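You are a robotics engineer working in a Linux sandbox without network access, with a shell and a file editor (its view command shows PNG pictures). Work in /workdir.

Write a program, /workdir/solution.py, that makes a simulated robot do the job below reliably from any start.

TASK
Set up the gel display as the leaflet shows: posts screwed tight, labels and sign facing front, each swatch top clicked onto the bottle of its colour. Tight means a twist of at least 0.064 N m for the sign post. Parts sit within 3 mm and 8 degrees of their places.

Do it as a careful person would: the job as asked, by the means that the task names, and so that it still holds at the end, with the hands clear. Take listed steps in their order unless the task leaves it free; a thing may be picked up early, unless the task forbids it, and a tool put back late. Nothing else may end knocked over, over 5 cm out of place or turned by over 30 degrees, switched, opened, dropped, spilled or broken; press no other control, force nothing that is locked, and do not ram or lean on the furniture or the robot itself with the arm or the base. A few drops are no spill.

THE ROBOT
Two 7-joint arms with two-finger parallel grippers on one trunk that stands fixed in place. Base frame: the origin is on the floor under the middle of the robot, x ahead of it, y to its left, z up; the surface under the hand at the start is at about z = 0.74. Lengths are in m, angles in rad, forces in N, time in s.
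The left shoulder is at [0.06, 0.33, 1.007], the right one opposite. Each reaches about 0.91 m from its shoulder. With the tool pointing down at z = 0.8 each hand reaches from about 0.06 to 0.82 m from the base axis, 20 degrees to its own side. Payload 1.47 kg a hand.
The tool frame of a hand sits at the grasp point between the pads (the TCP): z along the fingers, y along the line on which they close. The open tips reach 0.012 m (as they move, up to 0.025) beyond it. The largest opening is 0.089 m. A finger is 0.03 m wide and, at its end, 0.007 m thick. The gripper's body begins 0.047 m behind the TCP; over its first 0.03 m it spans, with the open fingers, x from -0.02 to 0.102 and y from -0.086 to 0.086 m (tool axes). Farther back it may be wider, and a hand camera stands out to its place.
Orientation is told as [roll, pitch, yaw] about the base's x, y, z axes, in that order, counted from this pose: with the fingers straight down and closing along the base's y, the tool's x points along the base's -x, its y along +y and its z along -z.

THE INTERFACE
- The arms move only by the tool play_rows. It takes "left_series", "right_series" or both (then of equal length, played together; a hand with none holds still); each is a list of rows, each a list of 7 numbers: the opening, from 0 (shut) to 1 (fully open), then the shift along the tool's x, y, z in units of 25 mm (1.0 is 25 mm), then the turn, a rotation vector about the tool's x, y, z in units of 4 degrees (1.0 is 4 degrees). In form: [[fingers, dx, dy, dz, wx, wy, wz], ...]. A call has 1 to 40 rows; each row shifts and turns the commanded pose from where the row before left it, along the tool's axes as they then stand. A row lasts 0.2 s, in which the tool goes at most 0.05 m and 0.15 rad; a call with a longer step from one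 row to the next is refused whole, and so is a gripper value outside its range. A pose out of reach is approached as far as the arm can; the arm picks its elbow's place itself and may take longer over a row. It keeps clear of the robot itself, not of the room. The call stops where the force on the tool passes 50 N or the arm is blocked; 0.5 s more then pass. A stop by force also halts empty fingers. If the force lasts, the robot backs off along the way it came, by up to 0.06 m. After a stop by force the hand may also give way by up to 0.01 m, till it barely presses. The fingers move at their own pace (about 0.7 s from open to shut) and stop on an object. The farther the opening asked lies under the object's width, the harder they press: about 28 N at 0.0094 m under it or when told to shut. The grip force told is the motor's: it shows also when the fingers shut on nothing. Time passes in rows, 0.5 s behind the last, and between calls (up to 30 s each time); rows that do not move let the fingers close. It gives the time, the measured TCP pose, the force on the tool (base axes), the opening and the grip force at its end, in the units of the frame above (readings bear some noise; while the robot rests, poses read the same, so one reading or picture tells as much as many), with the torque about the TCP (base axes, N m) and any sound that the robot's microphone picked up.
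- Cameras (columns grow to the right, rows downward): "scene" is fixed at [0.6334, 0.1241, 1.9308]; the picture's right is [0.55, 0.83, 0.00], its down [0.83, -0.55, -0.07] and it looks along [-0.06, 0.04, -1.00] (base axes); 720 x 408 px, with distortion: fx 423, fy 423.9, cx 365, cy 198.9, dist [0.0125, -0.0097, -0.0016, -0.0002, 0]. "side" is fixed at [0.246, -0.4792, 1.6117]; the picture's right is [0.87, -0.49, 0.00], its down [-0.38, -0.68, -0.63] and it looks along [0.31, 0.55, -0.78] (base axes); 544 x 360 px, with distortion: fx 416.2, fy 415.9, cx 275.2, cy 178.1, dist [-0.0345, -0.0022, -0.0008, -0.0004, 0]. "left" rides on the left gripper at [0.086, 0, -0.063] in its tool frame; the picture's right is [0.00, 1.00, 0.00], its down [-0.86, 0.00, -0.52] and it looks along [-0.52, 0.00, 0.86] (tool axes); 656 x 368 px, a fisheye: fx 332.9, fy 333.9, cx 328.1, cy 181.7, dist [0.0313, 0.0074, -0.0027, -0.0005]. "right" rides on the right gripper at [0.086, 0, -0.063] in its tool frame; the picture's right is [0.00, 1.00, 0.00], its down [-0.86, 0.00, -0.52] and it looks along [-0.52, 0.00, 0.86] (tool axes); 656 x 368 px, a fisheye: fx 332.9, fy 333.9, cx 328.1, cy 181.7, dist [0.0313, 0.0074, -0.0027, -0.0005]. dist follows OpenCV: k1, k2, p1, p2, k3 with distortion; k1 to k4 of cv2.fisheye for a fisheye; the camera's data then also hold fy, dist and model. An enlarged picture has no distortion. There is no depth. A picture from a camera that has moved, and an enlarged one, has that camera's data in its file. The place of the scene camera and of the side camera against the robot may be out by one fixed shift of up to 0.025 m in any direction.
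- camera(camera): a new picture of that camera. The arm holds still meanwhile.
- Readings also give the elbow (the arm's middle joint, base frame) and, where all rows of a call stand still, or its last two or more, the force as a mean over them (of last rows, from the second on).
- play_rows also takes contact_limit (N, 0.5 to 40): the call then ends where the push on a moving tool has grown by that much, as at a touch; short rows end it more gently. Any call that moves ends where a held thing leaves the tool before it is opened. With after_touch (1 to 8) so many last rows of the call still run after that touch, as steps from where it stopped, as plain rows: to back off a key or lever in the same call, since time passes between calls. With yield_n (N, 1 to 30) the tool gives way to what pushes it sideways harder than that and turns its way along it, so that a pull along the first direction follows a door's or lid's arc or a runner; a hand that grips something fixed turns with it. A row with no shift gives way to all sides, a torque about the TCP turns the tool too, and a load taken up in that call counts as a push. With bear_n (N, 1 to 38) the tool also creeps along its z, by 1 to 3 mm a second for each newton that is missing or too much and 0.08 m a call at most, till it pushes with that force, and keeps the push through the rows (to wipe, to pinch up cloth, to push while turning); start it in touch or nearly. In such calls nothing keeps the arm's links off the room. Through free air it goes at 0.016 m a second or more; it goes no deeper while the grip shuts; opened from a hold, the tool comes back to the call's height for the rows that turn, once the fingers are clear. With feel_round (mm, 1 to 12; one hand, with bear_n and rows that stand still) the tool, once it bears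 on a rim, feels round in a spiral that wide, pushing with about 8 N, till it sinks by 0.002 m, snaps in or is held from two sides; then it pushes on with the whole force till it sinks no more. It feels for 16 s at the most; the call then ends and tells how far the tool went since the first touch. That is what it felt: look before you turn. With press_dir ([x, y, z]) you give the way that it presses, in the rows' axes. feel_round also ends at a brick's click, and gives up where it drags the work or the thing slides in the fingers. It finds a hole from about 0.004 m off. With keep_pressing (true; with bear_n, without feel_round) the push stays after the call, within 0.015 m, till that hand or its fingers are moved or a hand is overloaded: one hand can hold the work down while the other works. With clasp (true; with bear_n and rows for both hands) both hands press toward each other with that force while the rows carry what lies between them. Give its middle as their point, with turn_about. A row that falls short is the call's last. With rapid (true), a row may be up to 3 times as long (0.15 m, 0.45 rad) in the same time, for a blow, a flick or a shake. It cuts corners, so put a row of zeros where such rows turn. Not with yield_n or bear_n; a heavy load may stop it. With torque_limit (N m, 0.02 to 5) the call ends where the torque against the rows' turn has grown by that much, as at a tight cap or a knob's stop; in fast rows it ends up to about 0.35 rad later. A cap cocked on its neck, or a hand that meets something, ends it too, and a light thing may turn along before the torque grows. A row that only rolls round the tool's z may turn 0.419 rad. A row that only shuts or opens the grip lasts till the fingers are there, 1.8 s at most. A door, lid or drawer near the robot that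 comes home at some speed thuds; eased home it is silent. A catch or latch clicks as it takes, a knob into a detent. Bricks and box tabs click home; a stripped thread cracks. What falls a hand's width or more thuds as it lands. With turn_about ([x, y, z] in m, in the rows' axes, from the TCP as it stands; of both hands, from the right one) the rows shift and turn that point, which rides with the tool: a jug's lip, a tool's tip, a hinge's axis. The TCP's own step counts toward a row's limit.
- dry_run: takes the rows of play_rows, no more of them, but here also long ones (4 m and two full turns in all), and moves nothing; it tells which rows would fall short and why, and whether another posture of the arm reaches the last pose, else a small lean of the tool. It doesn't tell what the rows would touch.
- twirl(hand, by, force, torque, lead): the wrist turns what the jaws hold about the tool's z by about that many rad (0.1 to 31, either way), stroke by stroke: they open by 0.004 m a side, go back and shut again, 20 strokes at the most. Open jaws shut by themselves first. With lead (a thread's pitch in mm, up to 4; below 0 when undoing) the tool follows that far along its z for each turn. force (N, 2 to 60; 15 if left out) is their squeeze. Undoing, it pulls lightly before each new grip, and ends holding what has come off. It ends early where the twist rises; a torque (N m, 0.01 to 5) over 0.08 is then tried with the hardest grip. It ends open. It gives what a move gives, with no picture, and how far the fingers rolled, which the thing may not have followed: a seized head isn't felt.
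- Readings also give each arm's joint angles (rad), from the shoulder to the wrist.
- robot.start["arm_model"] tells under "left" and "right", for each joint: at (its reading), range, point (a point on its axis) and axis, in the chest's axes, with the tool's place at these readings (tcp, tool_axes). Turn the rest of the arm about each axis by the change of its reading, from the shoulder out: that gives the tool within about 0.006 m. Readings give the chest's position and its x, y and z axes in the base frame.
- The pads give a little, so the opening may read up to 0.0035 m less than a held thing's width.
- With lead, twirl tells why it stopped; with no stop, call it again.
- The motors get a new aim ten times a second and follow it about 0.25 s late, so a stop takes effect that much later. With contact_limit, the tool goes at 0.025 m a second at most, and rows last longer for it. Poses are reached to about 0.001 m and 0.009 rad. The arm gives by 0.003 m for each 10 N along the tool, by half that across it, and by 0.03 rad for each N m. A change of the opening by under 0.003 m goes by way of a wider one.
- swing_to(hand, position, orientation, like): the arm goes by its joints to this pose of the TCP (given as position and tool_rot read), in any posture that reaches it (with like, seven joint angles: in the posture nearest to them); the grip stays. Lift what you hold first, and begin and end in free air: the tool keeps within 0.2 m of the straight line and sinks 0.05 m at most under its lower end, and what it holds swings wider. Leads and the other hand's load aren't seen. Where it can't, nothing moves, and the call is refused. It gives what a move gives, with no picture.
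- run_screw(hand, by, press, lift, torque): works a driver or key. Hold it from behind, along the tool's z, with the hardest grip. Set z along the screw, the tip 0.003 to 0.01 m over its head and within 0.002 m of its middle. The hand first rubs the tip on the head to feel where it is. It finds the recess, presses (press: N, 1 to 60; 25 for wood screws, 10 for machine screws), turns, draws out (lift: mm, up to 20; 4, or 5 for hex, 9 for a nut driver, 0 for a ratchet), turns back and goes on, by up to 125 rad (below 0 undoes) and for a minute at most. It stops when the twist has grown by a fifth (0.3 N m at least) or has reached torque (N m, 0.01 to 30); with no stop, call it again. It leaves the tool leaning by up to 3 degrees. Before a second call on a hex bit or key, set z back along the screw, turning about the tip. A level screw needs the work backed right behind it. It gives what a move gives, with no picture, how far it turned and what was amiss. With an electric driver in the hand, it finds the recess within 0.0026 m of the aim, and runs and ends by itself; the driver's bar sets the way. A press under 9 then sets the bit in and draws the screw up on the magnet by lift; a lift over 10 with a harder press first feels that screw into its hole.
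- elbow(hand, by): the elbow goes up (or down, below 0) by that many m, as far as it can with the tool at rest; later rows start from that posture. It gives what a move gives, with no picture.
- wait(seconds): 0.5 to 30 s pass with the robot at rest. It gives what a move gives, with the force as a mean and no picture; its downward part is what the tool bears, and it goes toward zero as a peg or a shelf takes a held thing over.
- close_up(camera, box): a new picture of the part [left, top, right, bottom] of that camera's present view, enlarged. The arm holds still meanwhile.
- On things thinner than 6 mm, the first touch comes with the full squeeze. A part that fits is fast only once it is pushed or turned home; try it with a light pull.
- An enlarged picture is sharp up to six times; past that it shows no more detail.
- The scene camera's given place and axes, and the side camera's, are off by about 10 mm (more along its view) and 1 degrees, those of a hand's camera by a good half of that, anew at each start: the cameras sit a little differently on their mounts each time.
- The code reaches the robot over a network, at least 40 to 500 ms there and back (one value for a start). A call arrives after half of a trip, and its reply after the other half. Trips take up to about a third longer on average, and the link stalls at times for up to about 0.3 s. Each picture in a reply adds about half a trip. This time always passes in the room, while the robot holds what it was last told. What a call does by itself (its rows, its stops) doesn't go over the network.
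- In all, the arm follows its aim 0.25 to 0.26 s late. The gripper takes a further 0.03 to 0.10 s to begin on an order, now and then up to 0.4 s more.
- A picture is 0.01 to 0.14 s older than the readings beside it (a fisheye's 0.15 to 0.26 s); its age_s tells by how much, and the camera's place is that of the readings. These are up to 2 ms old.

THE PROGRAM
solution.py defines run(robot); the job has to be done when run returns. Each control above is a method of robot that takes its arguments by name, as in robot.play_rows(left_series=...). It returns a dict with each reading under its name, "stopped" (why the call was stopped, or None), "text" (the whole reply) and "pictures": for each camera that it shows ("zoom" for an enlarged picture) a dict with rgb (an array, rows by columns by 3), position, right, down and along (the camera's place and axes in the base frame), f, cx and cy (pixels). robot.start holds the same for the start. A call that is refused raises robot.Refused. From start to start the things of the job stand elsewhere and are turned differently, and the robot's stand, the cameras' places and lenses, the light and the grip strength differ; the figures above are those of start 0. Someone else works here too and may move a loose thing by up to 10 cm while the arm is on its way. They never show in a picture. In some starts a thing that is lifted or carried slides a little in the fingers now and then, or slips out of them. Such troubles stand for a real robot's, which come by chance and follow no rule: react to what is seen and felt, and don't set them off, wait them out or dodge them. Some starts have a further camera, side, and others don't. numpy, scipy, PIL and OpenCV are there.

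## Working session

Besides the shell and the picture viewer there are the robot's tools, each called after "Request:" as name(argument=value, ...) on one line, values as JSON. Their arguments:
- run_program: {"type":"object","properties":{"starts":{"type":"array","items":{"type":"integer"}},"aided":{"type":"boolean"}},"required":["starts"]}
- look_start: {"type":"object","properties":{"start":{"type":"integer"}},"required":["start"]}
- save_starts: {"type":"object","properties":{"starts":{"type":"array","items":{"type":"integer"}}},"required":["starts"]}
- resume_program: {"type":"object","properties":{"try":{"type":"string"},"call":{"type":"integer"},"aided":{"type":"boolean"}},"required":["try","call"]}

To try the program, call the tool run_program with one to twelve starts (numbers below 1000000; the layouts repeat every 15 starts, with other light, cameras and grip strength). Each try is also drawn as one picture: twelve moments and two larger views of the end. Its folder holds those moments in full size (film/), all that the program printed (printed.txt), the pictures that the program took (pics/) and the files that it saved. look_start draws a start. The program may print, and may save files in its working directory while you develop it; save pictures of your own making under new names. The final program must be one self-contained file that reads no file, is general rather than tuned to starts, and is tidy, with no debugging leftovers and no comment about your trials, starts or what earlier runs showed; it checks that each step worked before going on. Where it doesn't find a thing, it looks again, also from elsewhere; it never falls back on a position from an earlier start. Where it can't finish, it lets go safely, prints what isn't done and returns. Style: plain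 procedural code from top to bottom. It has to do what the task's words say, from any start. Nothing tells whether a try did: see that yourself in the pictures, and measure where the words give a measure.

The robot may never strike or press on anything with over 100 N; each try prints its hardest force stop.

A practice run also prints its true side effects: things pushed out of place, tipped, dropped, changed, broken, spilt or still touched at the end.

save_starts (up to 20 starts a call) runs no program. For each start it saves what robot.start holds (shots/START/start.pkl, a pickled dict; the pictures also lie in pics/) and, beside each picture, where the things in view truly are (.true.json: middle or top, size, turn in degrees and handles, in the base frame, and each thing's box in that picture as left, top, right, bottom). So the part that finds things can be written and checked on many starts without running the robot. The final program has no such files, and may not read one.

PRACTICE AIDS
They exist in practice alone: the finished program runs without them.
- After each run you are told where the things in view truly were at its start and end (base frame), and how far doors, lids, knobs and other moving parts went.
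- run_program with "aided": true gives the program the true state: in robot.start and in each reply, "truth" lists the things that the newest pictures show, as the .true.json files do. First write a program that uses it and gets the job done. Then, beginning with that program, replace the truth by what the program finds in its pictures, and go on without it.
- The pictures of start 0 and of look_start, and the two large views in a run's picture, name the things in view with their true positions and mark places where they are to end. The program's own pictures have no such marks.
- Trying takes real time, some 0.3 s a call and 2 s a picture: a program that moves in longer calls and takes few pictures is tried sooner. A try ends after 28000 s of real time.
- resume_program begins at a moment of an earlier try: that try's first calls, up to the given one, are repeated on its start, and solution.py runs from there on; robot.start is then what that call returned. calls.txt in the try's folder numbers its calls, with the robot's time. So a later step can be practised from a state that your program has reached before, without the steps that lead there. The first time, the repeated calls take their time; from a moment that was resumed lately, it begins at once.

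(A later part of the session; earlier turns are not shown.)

```bash
cd /workdir && cat s1_geom.py s2_vision.py
```

```text
"""Sets up the gel display: posts, riser, back bottles and tops, front bottles and tops, sign.

Lengths are in m and angles in rad. A pose is a 4 x 4 matrix in the base frame. A part's own
frame has its origin in the middle of its foot, z up and its front toward -y.
"""
import functools
import itertools

import cv2
import numpy as np
from scipy.optimize import linear_sum_assignment
from scipy.spatial import ConvexHull
from scipy.spatial.transform import Rotation

MM = 0.001
UP = np.array([0.0, 0.0, 1.0])
TABLE_Z = 0.74
HALF_TURN = np.diag([-1.0, -1.0, 1.0, 1.0])

# ---------------------------------------------------------------- poses


def pose(position=(0, 0, 0), turn=(0, 0, 0)):
    T = np.eye(4)
    T[:3, :3] = cv2.Rodrigues(np.array(turn, float))[0]
    T[:3, 3] = position
    return T


def standing(x, y, yaw=0.0, z=TABLE_Z):
    return pose((x, y, z), (0, 0, yaw))


def spun(angle):
    return pose(turn=(0, 0, angle))


def inv(T):
    return np.linalg.inv(T)


def apply(T, points):
    return np.asarray(points, float) @ T[:3, :3].T + T[:3, 3]


def shifted(T, by):
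    return pose(by) @ T


def swivelled(T, angle):
    """A pose turned about the upright through its origin."""
    return pose(T[:3, 3], (0, 0, angle)) @ pose(-T[:3, 3]) @ T


def turn_of(T):
    return Rotation.from_matrix(T[:3, :3]).as_rotvec()


def yaw_of(T):
    return np.arctan2(T[1, 0], T[0, 0])


def lean_of(T):
    return np.arccos(np.clip(T[2, 2], -1, 1))


def apart(A, B):
    """The distance and the angle between two poses."""
    return norm(A[:3, 3] - B[:3, 3]), norm(turn_of(inv(A) @ B))


def lies(T):
    return lean_of(T) > 1


def norm(v):
    return np.linalg.norm(v, axis=-1)


def unit(v):
    return v / norm(v)[..., None]


def wrap(angle):
    return (angle + np.pi) % (2 * np.pi) - np.pi


# ---------------------------------------------------------------- shapes (given in mm)


def oblong(a, b, z):
    """A level rectangle with half sides a and b."""
    return np.array([[a, b, z], [-a, b, z], [-a, -b, z], [a, -b, z]]) * MM


def ring(r, z, at=(0, 0), power=2):
    """A level circle or, with a higher power, a rounded square."""
    way = np.exp(1j * np.arange(32) * np.pi / 16)
    way *= r * (abs(way.real) ** power + abs(way.imag) ** power) ** (-1 / power)
    return np.c_[way.real + at[0], way.imag + at[1], np.full(32, z)] * MM


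def panel(x0, x1, z0, z1, y):
    """An upright rectangle that faces the front."""
    return np.array([[x0, y, z0], [x1, y, z0], [x1, y, z1], [x0, y, z1]]) * MM


def nail():
    """A swatch nail: a shell bent round an upright axis, with its bulge toward the front."""
    levels = ((0.63, 13.4), (0.97, 17), (1.0, 25), (0.82, 30), (0.58, 33.5), (0.27, 36.4))
    return np.array([(r * np.sin(t), 6.7 - r * np.cos(t), z)
                     for half, z in levels for t in np.linspace(-half, half, 7) for r in (7.3, 8.5)]) * MM


def solid(paint, *rings):
    """A convex body round these points."""
    hull = ConvexHull(np.vstack(rings))
    corners = hull.points[hull.vertices]
    middle = (corners.max(0) + corners.min(0)) / 2
    return {'paint': paint, 'corners': corners, 'planes': np.unique(hull.equations.round(6), axis=0),
            'middle': middle, 'radius': norm(corners - middle).max()}


def rod(paint, r, z0, z1, at=(0, 0)):
    return solid(paint, ring(r, z0, at), ring(r, z1, at))


def block(paint, x, y, z):
    return solid(paint, np.array(list(itertools.product(x, y, z))) * MM)


def placed(solids, T):
    """The solids, carried to a pose."""
    return [dict(body, corners=apply(T, body['corners']), planes=body['planes'] @ inv(T), middle=apply(T, body['middle']))
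            for body in solids]


def gap(these, those, enough=0.03):
    """At least how far apart two sets of solids are; below zero where they overlap."""
    least = enough
    for a, b in itertools.product(these, those):
        apart = a['middle'] - b['middle']
        if apart @ apart < (a['radius'] + b['radius'] + max(least, 0)) ** 2:
            least = min(least, max((p['corners'] @ q['planes'][:, :3].T + q['planes'][:, 3]).min(0).max()
                                   for p, q in ((a, b), (b, a))))
    return least


def mark(paint, outline):
    """A flat outline on a face, counter-clockwise as seen from outside."""
    normal = np.cross(outline, np.roll(outline, -1, 0)).sum(0)
    return {'paint': paint, 'outline': outline, 'normal': unit(normal)}


SLOTS_X = (-93, -31, 31, 93)
FRONT_Y, BACK_Y = -46, 18
PEGS = ((-62, BACK_Y), (62, BACK_Y))
STUDS = ((-110.2, 61.2), (110.2, 61.2))

# 'own' stands for the colour of a bottle or top.
SHAPES = {
    'leaflet': {
        'solids': [solid('cream', panel(-210, 210, 0, 1, 0), panel(-210, 210, 0, 262, 151.5))],
        'marks': []},
    'holder': {
        'solids': [block('slate', (-135, 135), (-45, 45), (0, 10))],
        'marks': []},
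    'plinth': {
        'solids': [block('cream', (-140, 140), (-76, 76), (1, 21.8))]
        + [rod('brass', 4.6, 22, 33.5, at) for at in PEGS] + [rod('brass', 2.8, 22, 33, at) for at in STUDS],
        'marks': [mark('cream', oblong(140, 76, 21.8))]
        + [mark('shade', ring(15.6, 22, (x, FRONT_Y), 10)) for x in SLOTS_X]},
    'riser': {
        'solids': [block('rose', (-125, 125), (-24, 24), (1, 41.8))],
        'marks': [mark('rose', oblong(125, 23.9, 41.8))] + [mark('rose', ring(15.6, 42, (x, 0), 10)) for x in SLOTS_X]},
    'bottle': {
        'solids': [solid('own', *(ring(r, z, power=4.85) for r, z in
                                  ((13.8, 0), (15, 3), (15, 33.5), (14.2, 37.1), (12.5, 38.9)))),
                   solid('black', ring(8.87, 40.3), ring(8.87, 70.8), ring(7.8, 72))],
        'marks': [mark('white', panel(-10, 10, 13.3, 31.7, -15.4))]},
    'top': {
        'solids': [rod('collar', 12, 0.3, 12.8), solid('own', nail())],
        'marks': [mark('own', ring(11.4, 13.4)), mark('collar', ring(12, 0.2)[::-1]), mark('shade', ring(9.2, 0.1)[::-1])]},
    'post': {
        'solids': [solid('brass', ring(6.8, 13.5), ring(6.8, 149.6), ring(6.4, 150.2)),
                   solid('shine', ring(6.4, 0), ring(6.9, 0.6), ring(6.9, 12.6)),
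                   solid('shine', ring(2.85, 150.2), ring(2.85, 157.4), ring(1.8, 158.9))],
        'marks': [mark('shine', ring(6.8, 150.1))]},
    'sign': {
        'solids': [block('plum', (-127.9, 127.9), (-6.7, 6.7), (3, 54.6))],
        'marks': [mark('white', panel(-122.6, 122.6, 4.5, 50.4, -7.2))]},
}

SMALL = ('bottle', 'top', 'post')


def middle_of(kind, T):
    return apply(T, SHAPES[kind]['solids'][0]['middle'])


def foot_of(kind, T):
    """The point under a part's middle that is level with its lowest corner."""
    return np.r_[middle_of(kind, T)[:2], min(apply(T, body['corners'])[:, 2].min() for body in SHAPES[kind]['solids'])]


def resting(kind, T):
    """A part's pose, moved so that it rests on the origin."""
    return shifted(T, -foot_of(kind, T))


# Ranges of hue (degrees), saturation and brightness, with the table's grey counted as 1.
PAINTS = {
    'red': ((-11, 8), (0.42, 1), (0.25, 9)),
    'orange': ((9, 31), (0.45, 1), (0.55, 9)),
    'yellow': ((42, 62), (0.42, 1), (0.7, 9)),
    'green': ((85, 140), (0.25, 1), (0.25, 9)),
    'teal': ((165, 200), (0.3, 1), (0.25, 9)),
    'blue': ((210, 245), (0.33, 1), (0.25, 9)),
    'purple': ((255, 295), (0.28, 1), (0.25, 9)),
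    'pink': ((-38, -11), (0.2, 0.6), (0.75, 9)),
    'brass': ((27, 48), (0.27, 0.75), (0.3, 1.3)),
    'shine': ((27, 48), (0.2, 0.75), (0.3, 9)),
    'rose': ((-3, 27), (0.12, 0.38), (0.7, 9)),
    'plum': ((-55, -8), (0.18, 0.7), (0.2, 0.9)),
    'slate': ((-60, 300), (0, 0.3), (0.25, 0.67)),
    'black': ((-60, 300), (0, 0.5), (0, 0.5)),
    'cream': ((10, 75), (0.025, 0.2), (1.2, 9)),
    'collar': ((-60, 300), (0, 0.2), (1.2, 9)),
    'shade': ((-60, 300), (0, 1), (0, 1.2)),
    'grey': ((-60, 300), (0, 0.15), (0.6, 9)),
    'white': ((-60, 300), (0, 0.25), (0.7, 9)),
}

# ---------------------------------------------------------------- measuring in pictures


def camera_pose(picture):
    U, _, V = np.linalg.svd(np.c_[picture['right'], picture['down'], picture['along']])
    T = pose(picture['position'])
    T[:3, :3] = U @ V
    return T


def pixels(view, points):
    """Where points, given in the camera's frame, lie in an enlarged picture."""
    return points[..., :2] / np.maximum(points[..., 2:], 0.005) * view['f'] + view['centre']


def project(view, points):
    return pixels(view, apply(inv(view['pose']), points))


def inside(view, uv, margin=2):
    size = np.array(view['rgb'].shape[1::-1])
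    return ((uv > margin) & (uv < size - 1 - margin)).all(-1)


def sample(image, uv):
    flat = uv.reshape(-1, 2).astype(np.float32)
    grid = np.resize(flat, (-(-len(flat) // 512), 512, 2))
    values = cv2.remap(image, grid, None, cv2.INTER_LINEAR, borderMode=cv2.BORDER_REPLICATE)
    return values.reshape(-1, *image.shape[2:])[:len(flat)].reshape(*uv.shape[:-1], *image.shape[2:])


def hidden(eye, points, solids, grow=0.0):
    """Which points lie behind or in one of the solids."""
    out = np.zeros(len(points), bool)
    rays = points - eye
    ways = unit(rays)
    for body in solids:
        middle = body['middle'] - eye
        near = middle @ middle - (ways @ middle) ** 2 < (body['radius'] + max(grow, 0)) ** 2
        if near.any():
            height = body['planes'][:, :3] @ eye + body['planes'][:, 3] - grow
            rate = rays[near] @ body['planes'][:, :3].T + 1e-12
            enter = np.where(rate < 0, -height / rate, 0).max(1)
            leave = np.where(rate > 0, -height / rate, 1).min(1)
            out[near] |= np.maximum(enter, 0) < np.minimum(leave, 1)
    return out


def edges(shape, view, T, screens):
    """Points along the visible edges of a shape whose pose in the camera's frame is T.

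    Gives the points in the shape's frame, the outward normals in the picture and the paints.
    """
    loops = []
    for body in shape['solids']:
        corners = body['corners']
        if apply(T, corners)[:, 2].min() > 0.005:
            order = cv2.convexHull(pixels(view, apply(T, corners)).astype(np.float32), returnPoints=False)
            loops.append((corners[order[:, 0]], body['paint']))
    for flat in shape['marks']:
        seen = apply(T, flat['outline'])
        if unit(seen.mean(0)) @ T[:3, :3] @ flat['normal'] < -0.15 and seen[:, 2].min() > 0.005:
            loops.append((flat['outline'], 'white' if flat['paint'] == 'cream' else flat['paint']))
    points, normals, paints = [np.zeros((0, 3))], [np.zeros((0, 2))], []
    for loop, paint in loops:
        loop = np.vstack([loop, loop[:1]])
        uv = pixels(view, apply(T, loop))
        side = np.diff(uv, axis=0)
        way = np.r_[0, np.cumsum(norm(side))]
        at = np.linspace(0, way[-1], int(np.clip(way[-1] / 5, 8, 400)), endpoint=False) + 0.5
        sense = np.sign((uv[:-1, 0] * side[:, 1] - uv[:-1, 1] * side[:, 0]).sum())
        along = side[np.searchsorted(way, at).clip(1, len(side)) - 1]
        points.append(np.stack([np.interp(at, way, c) for c in loop.T], 1))
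        normals.append(unit(along[:, ::-1] + 1e-9) * [sense, -sense])
        paints += [paint] * len(at)
    points, normals, paints = np.vstack(points), np.vstack(normals), np.array(paints)
    seen = apply(T, points)
    keep = inside(view, pixels(view, seen), 4)
    keep &= ~hidden(inv(T)[:3, 3], points, shape['solids'], -0.3 * MM)
    keep &= ~hidden(view['pose'][:3, 3], apply(view['pose'], seen), screens, 0.3 * MM)
    return points[keep], normals[keep], paints[keep]


def edge_strengths(view, uv, normals, paints, step):
    """For each edge point, how strong an edge lies at each of 33 steps along its normal."""
    image = cv2.GaussianBlur(view['rgb'], (0, 0), max(0.7, 0.6 * step))
    across = np.arange(-17, 18)[None, :, None] * step * normals[:, None]
    along = normals[:, None, ::-1] * [1, -1]
    colour = np.mean([sample(image, uv[:, None] + across + k * along) for k in (-1.7, 0, 1.7)], 0)
    drop = colour[:, :-2] - colour[:, 2:]
    chroma = colour.max(2) - colour.min(2)
    light = colour.min(2)
    strength = np.select([(paints == paint)[:, None] for paint in ('brass', 'white', 'black')],
                         [chroma[:, :-2] - chroma[:, 2:], light[:, :-2] - light[:, 2:], -drop.min(2)], norm(drop) / 1.7)
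    return np.maximum(strength, 0) / (colour[:, 1:-1].max(2) + 0.08) / min(step, 1.5)


def align(shape, views, place, spread, reach, screens=()):
    """Finds the numbers p that lay a shape's edges on those of the pictures.

    place(p, view) is the shape's pose in that view's camera frame, spread is how far each
    number may lie from zero, and reach is how far the edges are looked for at first.
    Gives p and the share of the visible edges that were found.
    """
    spread = np.array(spread, float)
    p, steps, share = np.zeros(len(spread)), np.arange(-16, 17), 0.0
    for width in list(np.geomspace(reach, 0.8 * MM, 2 + int(np.log2(reach / MM)))) + [0.8 * MM]:
        slopes, strengths = [], []
        for view in views:
            T = place(p, view)
            points, normals, paints = edges(shape, view, T, list(screens) + view['screens'])
            if len(points) < 12:
                continue
            uv = pixels(view, apply(T, points))
            step = max(0.4, width * view['f'] / np.median(apply(T, points)[:, 2]) / 12)
            moves = [pixels(view, apply(place(p + d, view), points)) - uv for d in np.eye(len(p)) * 1e-5]
            slopes.append(np.stack([(move * normals).sum(1) for move in moves], 1) / 1e-5 / step)
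            strengths.append(edge_strengths(view, uv, normals, paints, step))
        if not slopes:
            return p, 0.0
        slope, strength = np.vstack(slopes), np.vstack(strengths) ** 2
        change = np.zeros(len(p))
        for blur in np.geomspace(8, 2.5, 10):
            weight = strength * np.exp(-0.5 * ((steps - (slope @ change)[:, None]) / blur) ** 2)
            total = weight.sum(1) + 1e-12
            trust = total / (total + 0.02) / blur ** 2
            stiffness = slope.T @ (slope * trust[:, None]) + np.diag(spread ** -2)
            change = np.linalg.solve(stiffness, slope.T @ (trust * (weight @ steps) / total) - p / spread ** 2)
        p = p + change
        close = np.abs(steps - (slope @ change)[:, None]) < 5
        share = np.mean((strength * close).max(1) > np.maximum(0.04 ** 2, 0.3 * strength.max(1)))
    return p, share


def refine(kind, views, T, shift, spin, reach, screens=(), rise=0.0):
    """Refines a part's pose, which may be off by about this level shift, spin about the upright, and rise."""
    tumble = spin if kind == 'top' and lies(T) else 0    # a top lies at any lean and roll
    spread = np.array((shift, shift, rise, spin, tumble, tumble))
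    free, foot, level = np.flatnonzero(spread), foot_of(kind, T), np.cross(UP, T[:3, 2])

    def moved(p):
        *by, yaw, lean, roll = np.bincount(free, p, 6)
        return shifted(resting(kind, spun(yaw) @ pose(turn=lean * level) @ T @ spun(roll)), foot + by)

    p, share = align(SHAPES[kind], views, lambda p, view: inv(view['pose']) @ moved(p), spread[free], reach, screens)
    return moved(p), share


def chart(views, centre, half, cell):
    """What one camera's pictures show, redrawn as if it looked straight down; a pixel is a cell at the centre's height."""
    eye = views[0]['pose'][:3, 3]
    count = int(half / cell)
    steps = np.arange(-count, count + 1) * cell
    points = centre + np.stack([*np.meshgrid(steps, -steps), np.zeros((len(steps), len(steps)))], -1)
    rgb, known = np.zeros(points.shape, np.float32), np.zeros(points.shape[:2], bool)
    for view in views:
        uv = project(view, points)
        seen = inside(view, uv)
        blur = 0.35 * cell * view['f'] / norm(centre - eye)
        rgb[seen] = sample(cv2.GaussianBlur(view['rgb'], (0, 0), blur), uv)[seen]
        known |= seen
    return dict(views[0], rgb=rgb, f=(eye - centre)[2] / cell, pose=pose(eye, (np.pi, 0, 0)),
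                centre=count + (eye - centre)[:2] * (1, -1) / cell), known & rgb.any(2)


def fill(image, view, points, value):
    """Paints the outline of some points into an image that belongs to a view."""
    if apply(inv(view['pose']), points)[:, 2].min() > 0.005:
        outline = cv2.convexHull(np.round(16 * project(view, points)).clip(-1e6, 1e6).astype(np.int32))
        cv2.fillConvexPoly(image, outline, value, shift=4)


def painted(rgb, paint):
    """Which pixels have this paint, in a picture balanced on the table's grey."""
    hsv = cv2.cvtColor(rgb.astype(np.float32), cv2.COLOR_RGB2HSV)
    hsv[..., 0] = (hsv[..., 0] + 60) % 360 - 60
    low, high = np.array(PAINTS[paint]).T
    return ((hsv >= low) & (hsv <= high)).all(-1)


def slender(mask, kind, cell):
    """A mask of paint without the stretches that are too broad for a small part."""
    if kind not in SMALL:
        return mask
    size = int(3 * np.ptp(SHAPES[kind]['solids'][0]['corners'][:, 0]) / cell)
    broad = cv2.blur(np.float32(mask), (size, size)) > 0.65
    return mask & (cv2.dilate(np.uint8(broad), np.ones((size, size))) == 0)


def match(views, kind, colour, poses, reach, screens=()):
    """Out of these poses, each shifted by up to reach, the one that best covers the part's paints.

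    Gives that pose, the area that it explains less that which it doesn't, and the share of this in the whole.
    """
    shape = SHAPES[kind]
    cell = MM if kind in SMALL else 3 * MM
    flat, known = chart(views, middle_of(kind, poses[0]), reach + 2.5 * shape['solids'][0]['radius'] + 0.04, cell)
    covered = np.zeros(known.shape, np.uint8)
    for screen in list(screens) + flat['screens']:
        fill(covered, flat, screen['corners'], 1)
    known &= cv2.dilate(covered, np.ones((3, 3))) == 0
    paints = list(dict.fromkeys(piece['paint'] for piece in shape['solids'] + shape['marks']))
    masks = []
    for paint in paints:
        mask = painted(flat['rgb'] / flat['grey'], colour if paint == 'own' else paint)
        if paint in ('own', 'brass', 'shine'):
            mask = slender(mask, kind, cell)
        masks.append(np.float32(known * np.where(mask, *{'collar': (0.4, 0), 'shade': (0, 0)}.get(paint, (1, -1)))))
    foreign = masks[paints.index('own') if 'own' in paints else 0] > 0
    span, best = int(reach / cell), (None, -np.inf, -1.0)
    for T in poses:
        drawn = np.zeros(known.shape, np.uint8)
        for piece in sorted(shape['solids'], key=lambda piece: -norm(apply(T, piece['middle']) - flat['pose'][:3, 3])):
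            fill(drawn, flat, apply(T, piece['corners']), 1 + paints.index(piece['paint']))
        for piece in shape['marks']:
            if (flat['pose'][:3, 3] - apply(T, piece['outline'][0])) @ T[:3, :3] @ piece['normal'] > 0:
                fill(drawn, flat, apply(T, piece['outline']), 1 + paints.index(piece['paint']))
        inner = drawn[span:-span, span:-span]
        border = cv2.dilate(np.uint8(inner > 0), np.ones((7, 7)))
        x, y, w, h = cv2.boundingRect(border)
        if not w:
            continue
        inner, border = inner[y:y + h, x:x + w], border[y:y + h, x:x + w] & (inner[y:y + h, x:x + w] == 0)
        window = np.s_[y:y + h + 2 * span, x:x + w + 2 * span]
        score = -cv2.matchTemplate(np.float32(foreign[window]), np.float32(border), cv2.TM_CCORR)
        for k, mask in enumerate(masks):
            score += cv2.matchTemplate(mask[window], np.float32(inner == k + 1), cv2.TM_CCORR)
        _, area, _, (u, v) = cv2.minMaxLoc(score)
        if area * cell ** 2 > best[1]:
            best = shifted(T, np.array([u - span, span - v, 0]) * cell), area * cell ** 2, area / np.count_nonzero(inner)
    return best
```

```bash
cd /workdir && cat s3_motion.py
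```

```text
# ---------------------------------------------------------------- the robot

HANDS = ('left', 'right')
SIDE = {'left': 1, 'right': -1}
SHOULDER = {hand: np.array([0.06, 0.33 * SIDE[hand], 1.007]) for hand in HANDS}
DOWN = np.diag([-1.0, 1.0, -1.0])
MOUNT = pose((0.086, 0, -0.063), (0, -0.542, 0)) @ pose(turn=(0, 0, np.pi / 2))
FULL_OPENING = 0.0885
FULL_STRETCH = 0.632
FULL_ROLL = 2.7
SLIDE = {'post': 0.036, 'riser': 0.026, 'bottle': 0.024, 'top': 0.011, 'sign': 0.023}    # how far a load may slide and stay held

ARMS = {}     # hand: its pose, opening, camera error and load
PARTS = {}    # name: pose of each thing that stands somewhere


class Setback(Exception):
    """A step did not go as it should."""


def kind_of(name):
    return name.split()[-1]


@functools.cache
def gripper(width):
    """The solids of a hand in its tool frame, for an opening in whole mm; the first two are its camera."""
    half = width / 2
    tip = np.interp(width, (22, 44, 66, 89), (25, 23, 19, 12))
    apex_y, apex_z = np.interp(width, (0, 22, 89), (52, 62, 86)), np.interp(width, (0, 22, 89), (-40, -45, -70))
    solids = [block(None, (72, 111), (-15, 15), (-102, -56)), block(None, (30, 95), (-15, 15), (-135, -95)),
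              solid(None, oblong(25, 52, -45), oblong(38, 52, -152)), rod(None, 46, -300, -152),
              block(None, (-58, -25), (-20, 20), (-122, -78))]
    for s in (-1, 1):
        link = ((half, tip - 43), (half + 18, tip - 38), (apex_y, apex_z), (apex_y - 5, apex_z - 15), (30, -100))
        solids += [block(None, (-15.5, 15.5), (s * half, s * (half + 7)), (tip - 43, tip)),
                   block(None, (-9, 9), (s * half, s * (half + 14)), (tip - 55, tip - 10)),
                   solid(None, np.array([(x, s * y, z) for x in (-9, 9) for y, z in link]) * MM)]
    return solids


WRIST, FOREARM = [rod(None, 47, -65, 65)], [rod(None, 43, 0, 250)]


def pointing(origin, way):
    """A pose whose z points along a way that is not upright."""
    return pose(origin, unit(np.cross(UP, way)) * np.arccos(unit(way)[2]))


def hand_solids(hand, T, width, load=None):
    """The solids of a hand at the pose T, with its wrist, its forearm and its load."""
    way = outward(hand, T[:3, 3], T[:3, 2])[0]
    wrist = T[:3, 3] - 0.247 * T[:3, 2] - 0.076 * way
    solids = (placed(gripper(int(round(width / MM))), T) + placed(WRIST, pointing(wrist, np.cross(T[:3, 2], way)))
              + placed(FOREARM, pointing(wrist, SHOULDER[hand] + 0.15 * UP - wrist)))
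    return solids + placed(SHAPES[kind_of(load['name'])]['solids'], T @ load['pose']) if load else solids


def solids_of(name):
    return placed(SHAPES[kind_of(name)]['solids'], PARTS[name])


def box_of(name, T=None):
    """The corners of the box round a thing, where it is or at another pose."""
    corners = np.vstack([body['corners'] for body in SHAPES[kind_of(name)]['solids']])
    return apply(PARTS[name] if T is None else T, list(itertools.product(*zip(corners.min(0), corners.max(0)))))


def surroundings(*but):
    """The solids of all that stands on the table, but for the named things."""
    return [body for name in PARTS if name not in but for body in solids_of(name)]


def obstacles(hand, *but):
    other = ARMS[other_hand(hand)]
    return surroundings(*but) + hand_solids(other_hand(hand), other['pose'], other['width'], other['load'])


def other_hand(hand):
    return HANDS[hand == 'left']


def lowest(solids):
    return min(body['corners'][:, 2].min() for body in solids)


def outward(hand, position, axis):
    """The way across the tool's axis that leads from the shoulder, and how far the arm is stretched."""
    wrist = position - 0.247 * axis - SHOULDER[hand]
    across = wrist - (wrist @ axis) * axis
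    return unit(across), np.hypot(norm(across) - 0.076, wrist @ axis)


def roll_of(hand, T):
    """The last joint's angle, as the turn of the tool's x away from the outward way."""
    way = outward(hand, T[:3, 3], T[:3, 2])[0]
    return np.arctan2(-way @ T[:3, 1], way @ T[:3, 0])


def tool_pose(hand, position, axis, roll):
    axis = unit(np.array(axis, float))
    way = outward(hand, np.array(position, float), axis)[0]
    T = pose(position)
    T[:3, :3] = np.c_[way, np.cross(axis, way), axis]
    return T @ pose(turn=(0, 0, roll))


def reachable(hand, T):
    wrist = T[:3, 3] - 0.247 * T[:3, 2]
    return (outward(hand, T[:3, 3], T[:3, 2])[1] < FULL_STRETCH and abs(roll_of(hand, T)) < FULL_ROLL
            and wrist[0] > 0.18 and norm((wrist - SHOULDER[hand])[:2]) > 0.24 and abs(wrist[1]) < 0.72)


def note(reply):
    for hand in HANDS:
        T = pose(reply[hand + '_position'])
        T[:3, :3] = Rotation.from_euler('xyz', reply[hand + '_tool_rot']).as_matrix() @ DOWN
        ARMS[hand].update(pose=T @ ARMS[hand]['drift'], width=reply[hand + '_width'], joints=reply[hand + '_joint angles'])
    return reply


def rows_between(A, B, step, turn=0.13):
    """Rows of play_rows, without the opening, that lead straight from one pose to another."""
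    spin, shift = turn_of(inv(A) @ B), B[:3, 3] - A[:3, 3]
    count = max(1, int(np.ceil(max(norm(shift) / step, norm(spin) / turn))))
    return [np.r_[shift @ (A @ pose(turn=spin * k / count))[:3, :3] / 0.025, spin / np.radians(4)] / count
            for k in range(count)]


def still(count):
    return [np.zeros(6)] * count


def play(robot, hand, rows, **options):
    rows = [[ARMS[hand]['opening'], *map(float, row)] for row in rows]
    for first in range(0, len(rows), 40):
        reply = note(robot.play_rows(**{hand + '_series': rows[first:first + 40]}, **options))
        if reply['stopped']:
            break
    return reply


def move(robot, hand, rows):
    """Plays rows through free air."""
    reply = play(robot, hand, rows + still(2))
    if reply['stopped']:
        raise Setback(f"the {hand} hand was stopped: {reply['stopped']}")
    return reply


def line(robot, hand, goal, step=0.015):
    return move(robot, hand, rows_between(ARMS[hand]['pose'], goal, step, 0.07))


def open_to(robot, hand, width):
    ARMS[hand]['opening'] = float(min(1.0, width / FULL_OPENING))
    return play(robot, hand, still(3))


def leg(hand, A, B):
    """Poses from A to B that stay within reach and don't wind up the last joint."""
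    ends = [np.r_[T[:3, 3], T[:3, 2], roll_of(hand, T)] for T in (A, B)]
    change = ends[1] - ends[0]
    sweep = abs(change[6]) + norm(change[3:6]) + 3 * norm(change[:2])
    poses = []
    for k in np.linspace(0, 1, 2 + int(max(norm(change[:3]) / 0.03, sweep / 0.13))):
        position, axis, roll = np.split(ends[0] + k * change, (3, 6))
        while outward(hand, position, unit(axis))[1] > FULL_STRETCH + 0.003:
            position = position + 0.003 * unit((SHOULDER[hand] - position) * (1, 1, 0))
        poses.append(tool_pose(hand, position, axis, roll[0]))
    return poses


def route(hand, goal):
    """The lowest way up, across and down to the goal on which hand and load keep clear."""
    arm = ARMS[hand]
    start, around = arm['pose'], obstacles(hand)

    def clear(poses, margin, floor):
        for T in poses:
            solids = hand_solids(hand, T, arm['width'], arm['load'])
            if lowest(solids) < floor or gap(solids, around, margin) < margin:
                return False
        return True

    slack = min(2 * MM, gap(hand_solids(hand, start, arm['width'], arm['load']), around) - MM)
    far = norm((goal - start)[:2, 3]) > 0.03
    floor, slide = TABLE_Z + (0.085 if far else 0.01), SLIDE[kind_of(arm['load']['name'])] if far and arm['load'] else 0
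    for height in np.arange(max(start[2, 3], goal[2, 3]), 1.25, 0.02):
        up, down = (shifted(T, UP * (height - T[2, 3])) for T in (start, goal))
        rise, cross, sink = leg(hand, start, up), leg(hand, up, down), leg(hand, down, goal)
        slid = [shifted(T, -slide * UP) for T in cross if slide]
        if (clear(cross, 0.015, floor) and clear(slid, 2 * MM, TABLE_Z)
                and clear(rise[1:], slack, TABLE_Z) and clear(sink[:-1], 2 * MM, TABLE_Z)):
            return rise, cross, sink
    raise Setback(f'no free way for the {hand} hand')


def posture_for(hand, T):
    """Joint angles near those that reach a pose with the elbow up and the wrist unwound."""
    way = T[:3, 3] - 0.247 * T[:3, 2] - SHOULDER[hand]
    return np.array([-SIDE[hand] * np.arctan2(way[1], way[0]), -0.4, 0, 2.1, 0, 1.4, -SIDE[hand] * roll_of(hand, T)])


def astray(hand):
    """How far the elbow has wandered sideways, told by the last joint."""
    return abs(ARMS[hand]['joints'][6] - posture_for(hand, ARMS[hand]['pose'])[6])


def travel(robot, hand, goal):
    """Takes the hand to a pose in free air, over whatever stands between."""
    if astray(hand) > 0.35:
        note(robot.elbow(hand=hand, by=0.3))
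    rows, here = [], ARMS[hand]['pose']
    for poses, step in zip(route(hand, goal), (0.02, 0.04, 0.02)):
        for T in poses:
            if norm(T - here).max() > 1e-6:
                rows += rows_between(here, T, 0.012 if apart(T, goal)[0] < 0.02 else step, 0.145)
                here = T
        rows += still(1 if rows else 0)
    move(robot, hand, rows)
    shift, turn = apart(ARMS[hand]['pose'], goal)
    if shift > 0.012 or turn > 0.08:
        raise Setback(f'the {hand} hand did not get to its place')


def swing(robot, hand, goal):
    """Takes the empty hand to a pose by its joints."""
    angles = Rotation.from_matrix(goal[:3, :3] @ DOWN).as_euler('xyz')
    note(robot.swing_to(hand=hand, position=goal[:3, 3].tolist(), orientation=angles.tolist(),
                        like=posture_for(hand, goal).tolist()))


def rest_pose(hand):
    return tool_pose(hand, (0.23, 0.56 * SIDE[hand], 1.02), -UP, 0.0)


def rest(robot, hand):
    """Takes the hand out of the way of the work and of the scene camera."""
    if apart(ARMS[hand]['pose'], rest_pose(hand))[0] > 0.02:
        travel(robot, hand, rest_pose(hand))
        if abs(ARMS[hand]['joints'][2]) > 0.8:
            swing(robot, hand, rest_pose(hand))


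# ---------------------------------------------------------------- taking pictures


def raw_pixels(lens, points):
    """Where points, given in a camera's frame, lie in its plain picture."""
    K = np.array([[lens['f'], 0, lens['cx']], [0, lens.get('fy', lens['f']), lens['cy']], [0, 0, 1.0]])
    points = np.maximum(points, (-9, -9, 0.005))[:, None]
    model = cv2.fisheye if lens.get('model') == 'fisheye' else cv2
    return model.projectPoints(points, np.zeros(3), np.zeros(3), K, np.array(lens.get('dist', np.zeros(5)), float))[0][:, 0]


def close_up(robot, camera, box):
    picture = robot.close_up(camera=camera, box=[int(v) for v in box])['pictures']['zoom']
    return {'rgb': picture['rgb'].astype(np.float32) / 255, 'f': picture['f'], 'screens': [],
            'centre': np.array([picture['cx'], picture['cy']]), 'given': camera_pose(picture)}


def look(robot, hand, points, border=0.01):
    """An enlarged picture of these points by a hand's camera, from where the hand is."""
    arm, lens = ARMS[hand], robot.start['pictures'][hand]
    seen = apply(inv(arm['pose'] @ MOUNT @ arm['error']), points)
    uv, size = raw_pixels(lens, seen), np.array(lens['rgb'].shape[1::-1])
    half = np.maximum(np.ptp(uv, axis=0) / 2 + border * lens['f'] / norm(seen).min(), 55)
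    half = np.minimum(half, (0.36 * size[0], size[1] / 2))
    middle = np.clip((uv.min(0) + uv.max(0)) / 2, half, size - half)
    view = close_up(robot, hand, np.r_[middle - half, middle + half])
    tool = view['given'] @ inv(MOUNT)
    arm.update(pose=tool, drift=arm['drift'] @ inv(arm['pose']) @ tool)
    view['pose'] = view['given'] @ arm['error']
    other = ARMS[other_hand(hand)]
    view['screens'] = hand_solids(hand, arm['pose'], arm['width'])[2:] + hand_solids(other_hand(hand), other['pose'], other['width'])
    view['grey'] = arm['grey']
    return view


def viewpoint(hand, points, distance, slant, bearing=None, roll=None, but=()):
    """A tool pose from which the hand's camera sees the points.

    It wants the camera at this distance and slant from the upright, and where given at this
    bearing from the points and with this roll of the last joint, and settles for the nearest.
    """
    arm, target = ARMS[hand], (points.min(0) + points.max(0)) / 2
    away = unit((target - SHOULDER[hand]) * (1, 1, 0))
    rolls = np.linspace(-2.6, 2.6, 21)
    options = list(itertools.product((0, 0.25, 0.5, 0.75), rolls))
    turns = np.array([tool_pose(hand, target, np.sin(tilt) * away - np.cos(tilt) * UP, r) for tilt, r in options])
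    tilts, rolled = np.array(options).T
    own_cost = 2 * tilts + (0.12 * abs(rolled - roll_of(hand, arm['pose'])) if roll is None else 1.5 * abs(rolled - roll))
    candidates = []
    for b, more, far in itertools.product(np.arange(24) * np.pi / 12, (0, 0.25), (1, 1.4)):
        b += bearing or 0
        ray = np.array([np.sin(slant + more) * np.cos(b), np.sin(slant + more) * np.sin(b), np.cos(slant + more)])
        eye = target + far * distance * ray
        seen = -ray @ (turns @ MOUNT)[:, :3, :3]
        cost = own_cost + 2 * np.arccos(seen[:, 2]) + 3 * more + 2 * (far - 1)
        cost += 0 if bearing is None else 2 * abs(wrap(b - bearing))
        fits = (abs(seen[:, 0]) < 0.7 * seen[:, 2]) & (abs(seen[:, 1]) < 0.4 * seen[:, 2])
        candidates += [(cost[k], k, eye) for k in np.flatnonzero(fits)]
    around, screens, best = obstacles(hand), surroundings(*but), (0, None)
    for _, k, eye in sorted(candidates, key=lambda c: c[0]):
        T = shifted(turns[k], eye - (turns[k] @ MOUNT)[:3, 3])
        if not reachable(hand, T):
            continue
        solids = hand_solids(hand, T, arm['width'])
        if lowest(solids) < TABLE_Z + 0.04 or gap(solids, around) < 0.02:
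            continue
        seen = apply(inv(T @ MOUNT), points)
        framed = (abs(seen[:, :2]) < seen[:, 2:] * (1.1, 0.56)).all(1)
        share = np.mean(framed & ~hidden(eye, points, solids[2:] + screens))
        if share > 0.85:
            return T
        if share > best[0] + 0.05:
            best = (share, T)
    if best[1] is None:
        raise Setback(f'no place to look from for the {hand} hand')
    return best[1]
```

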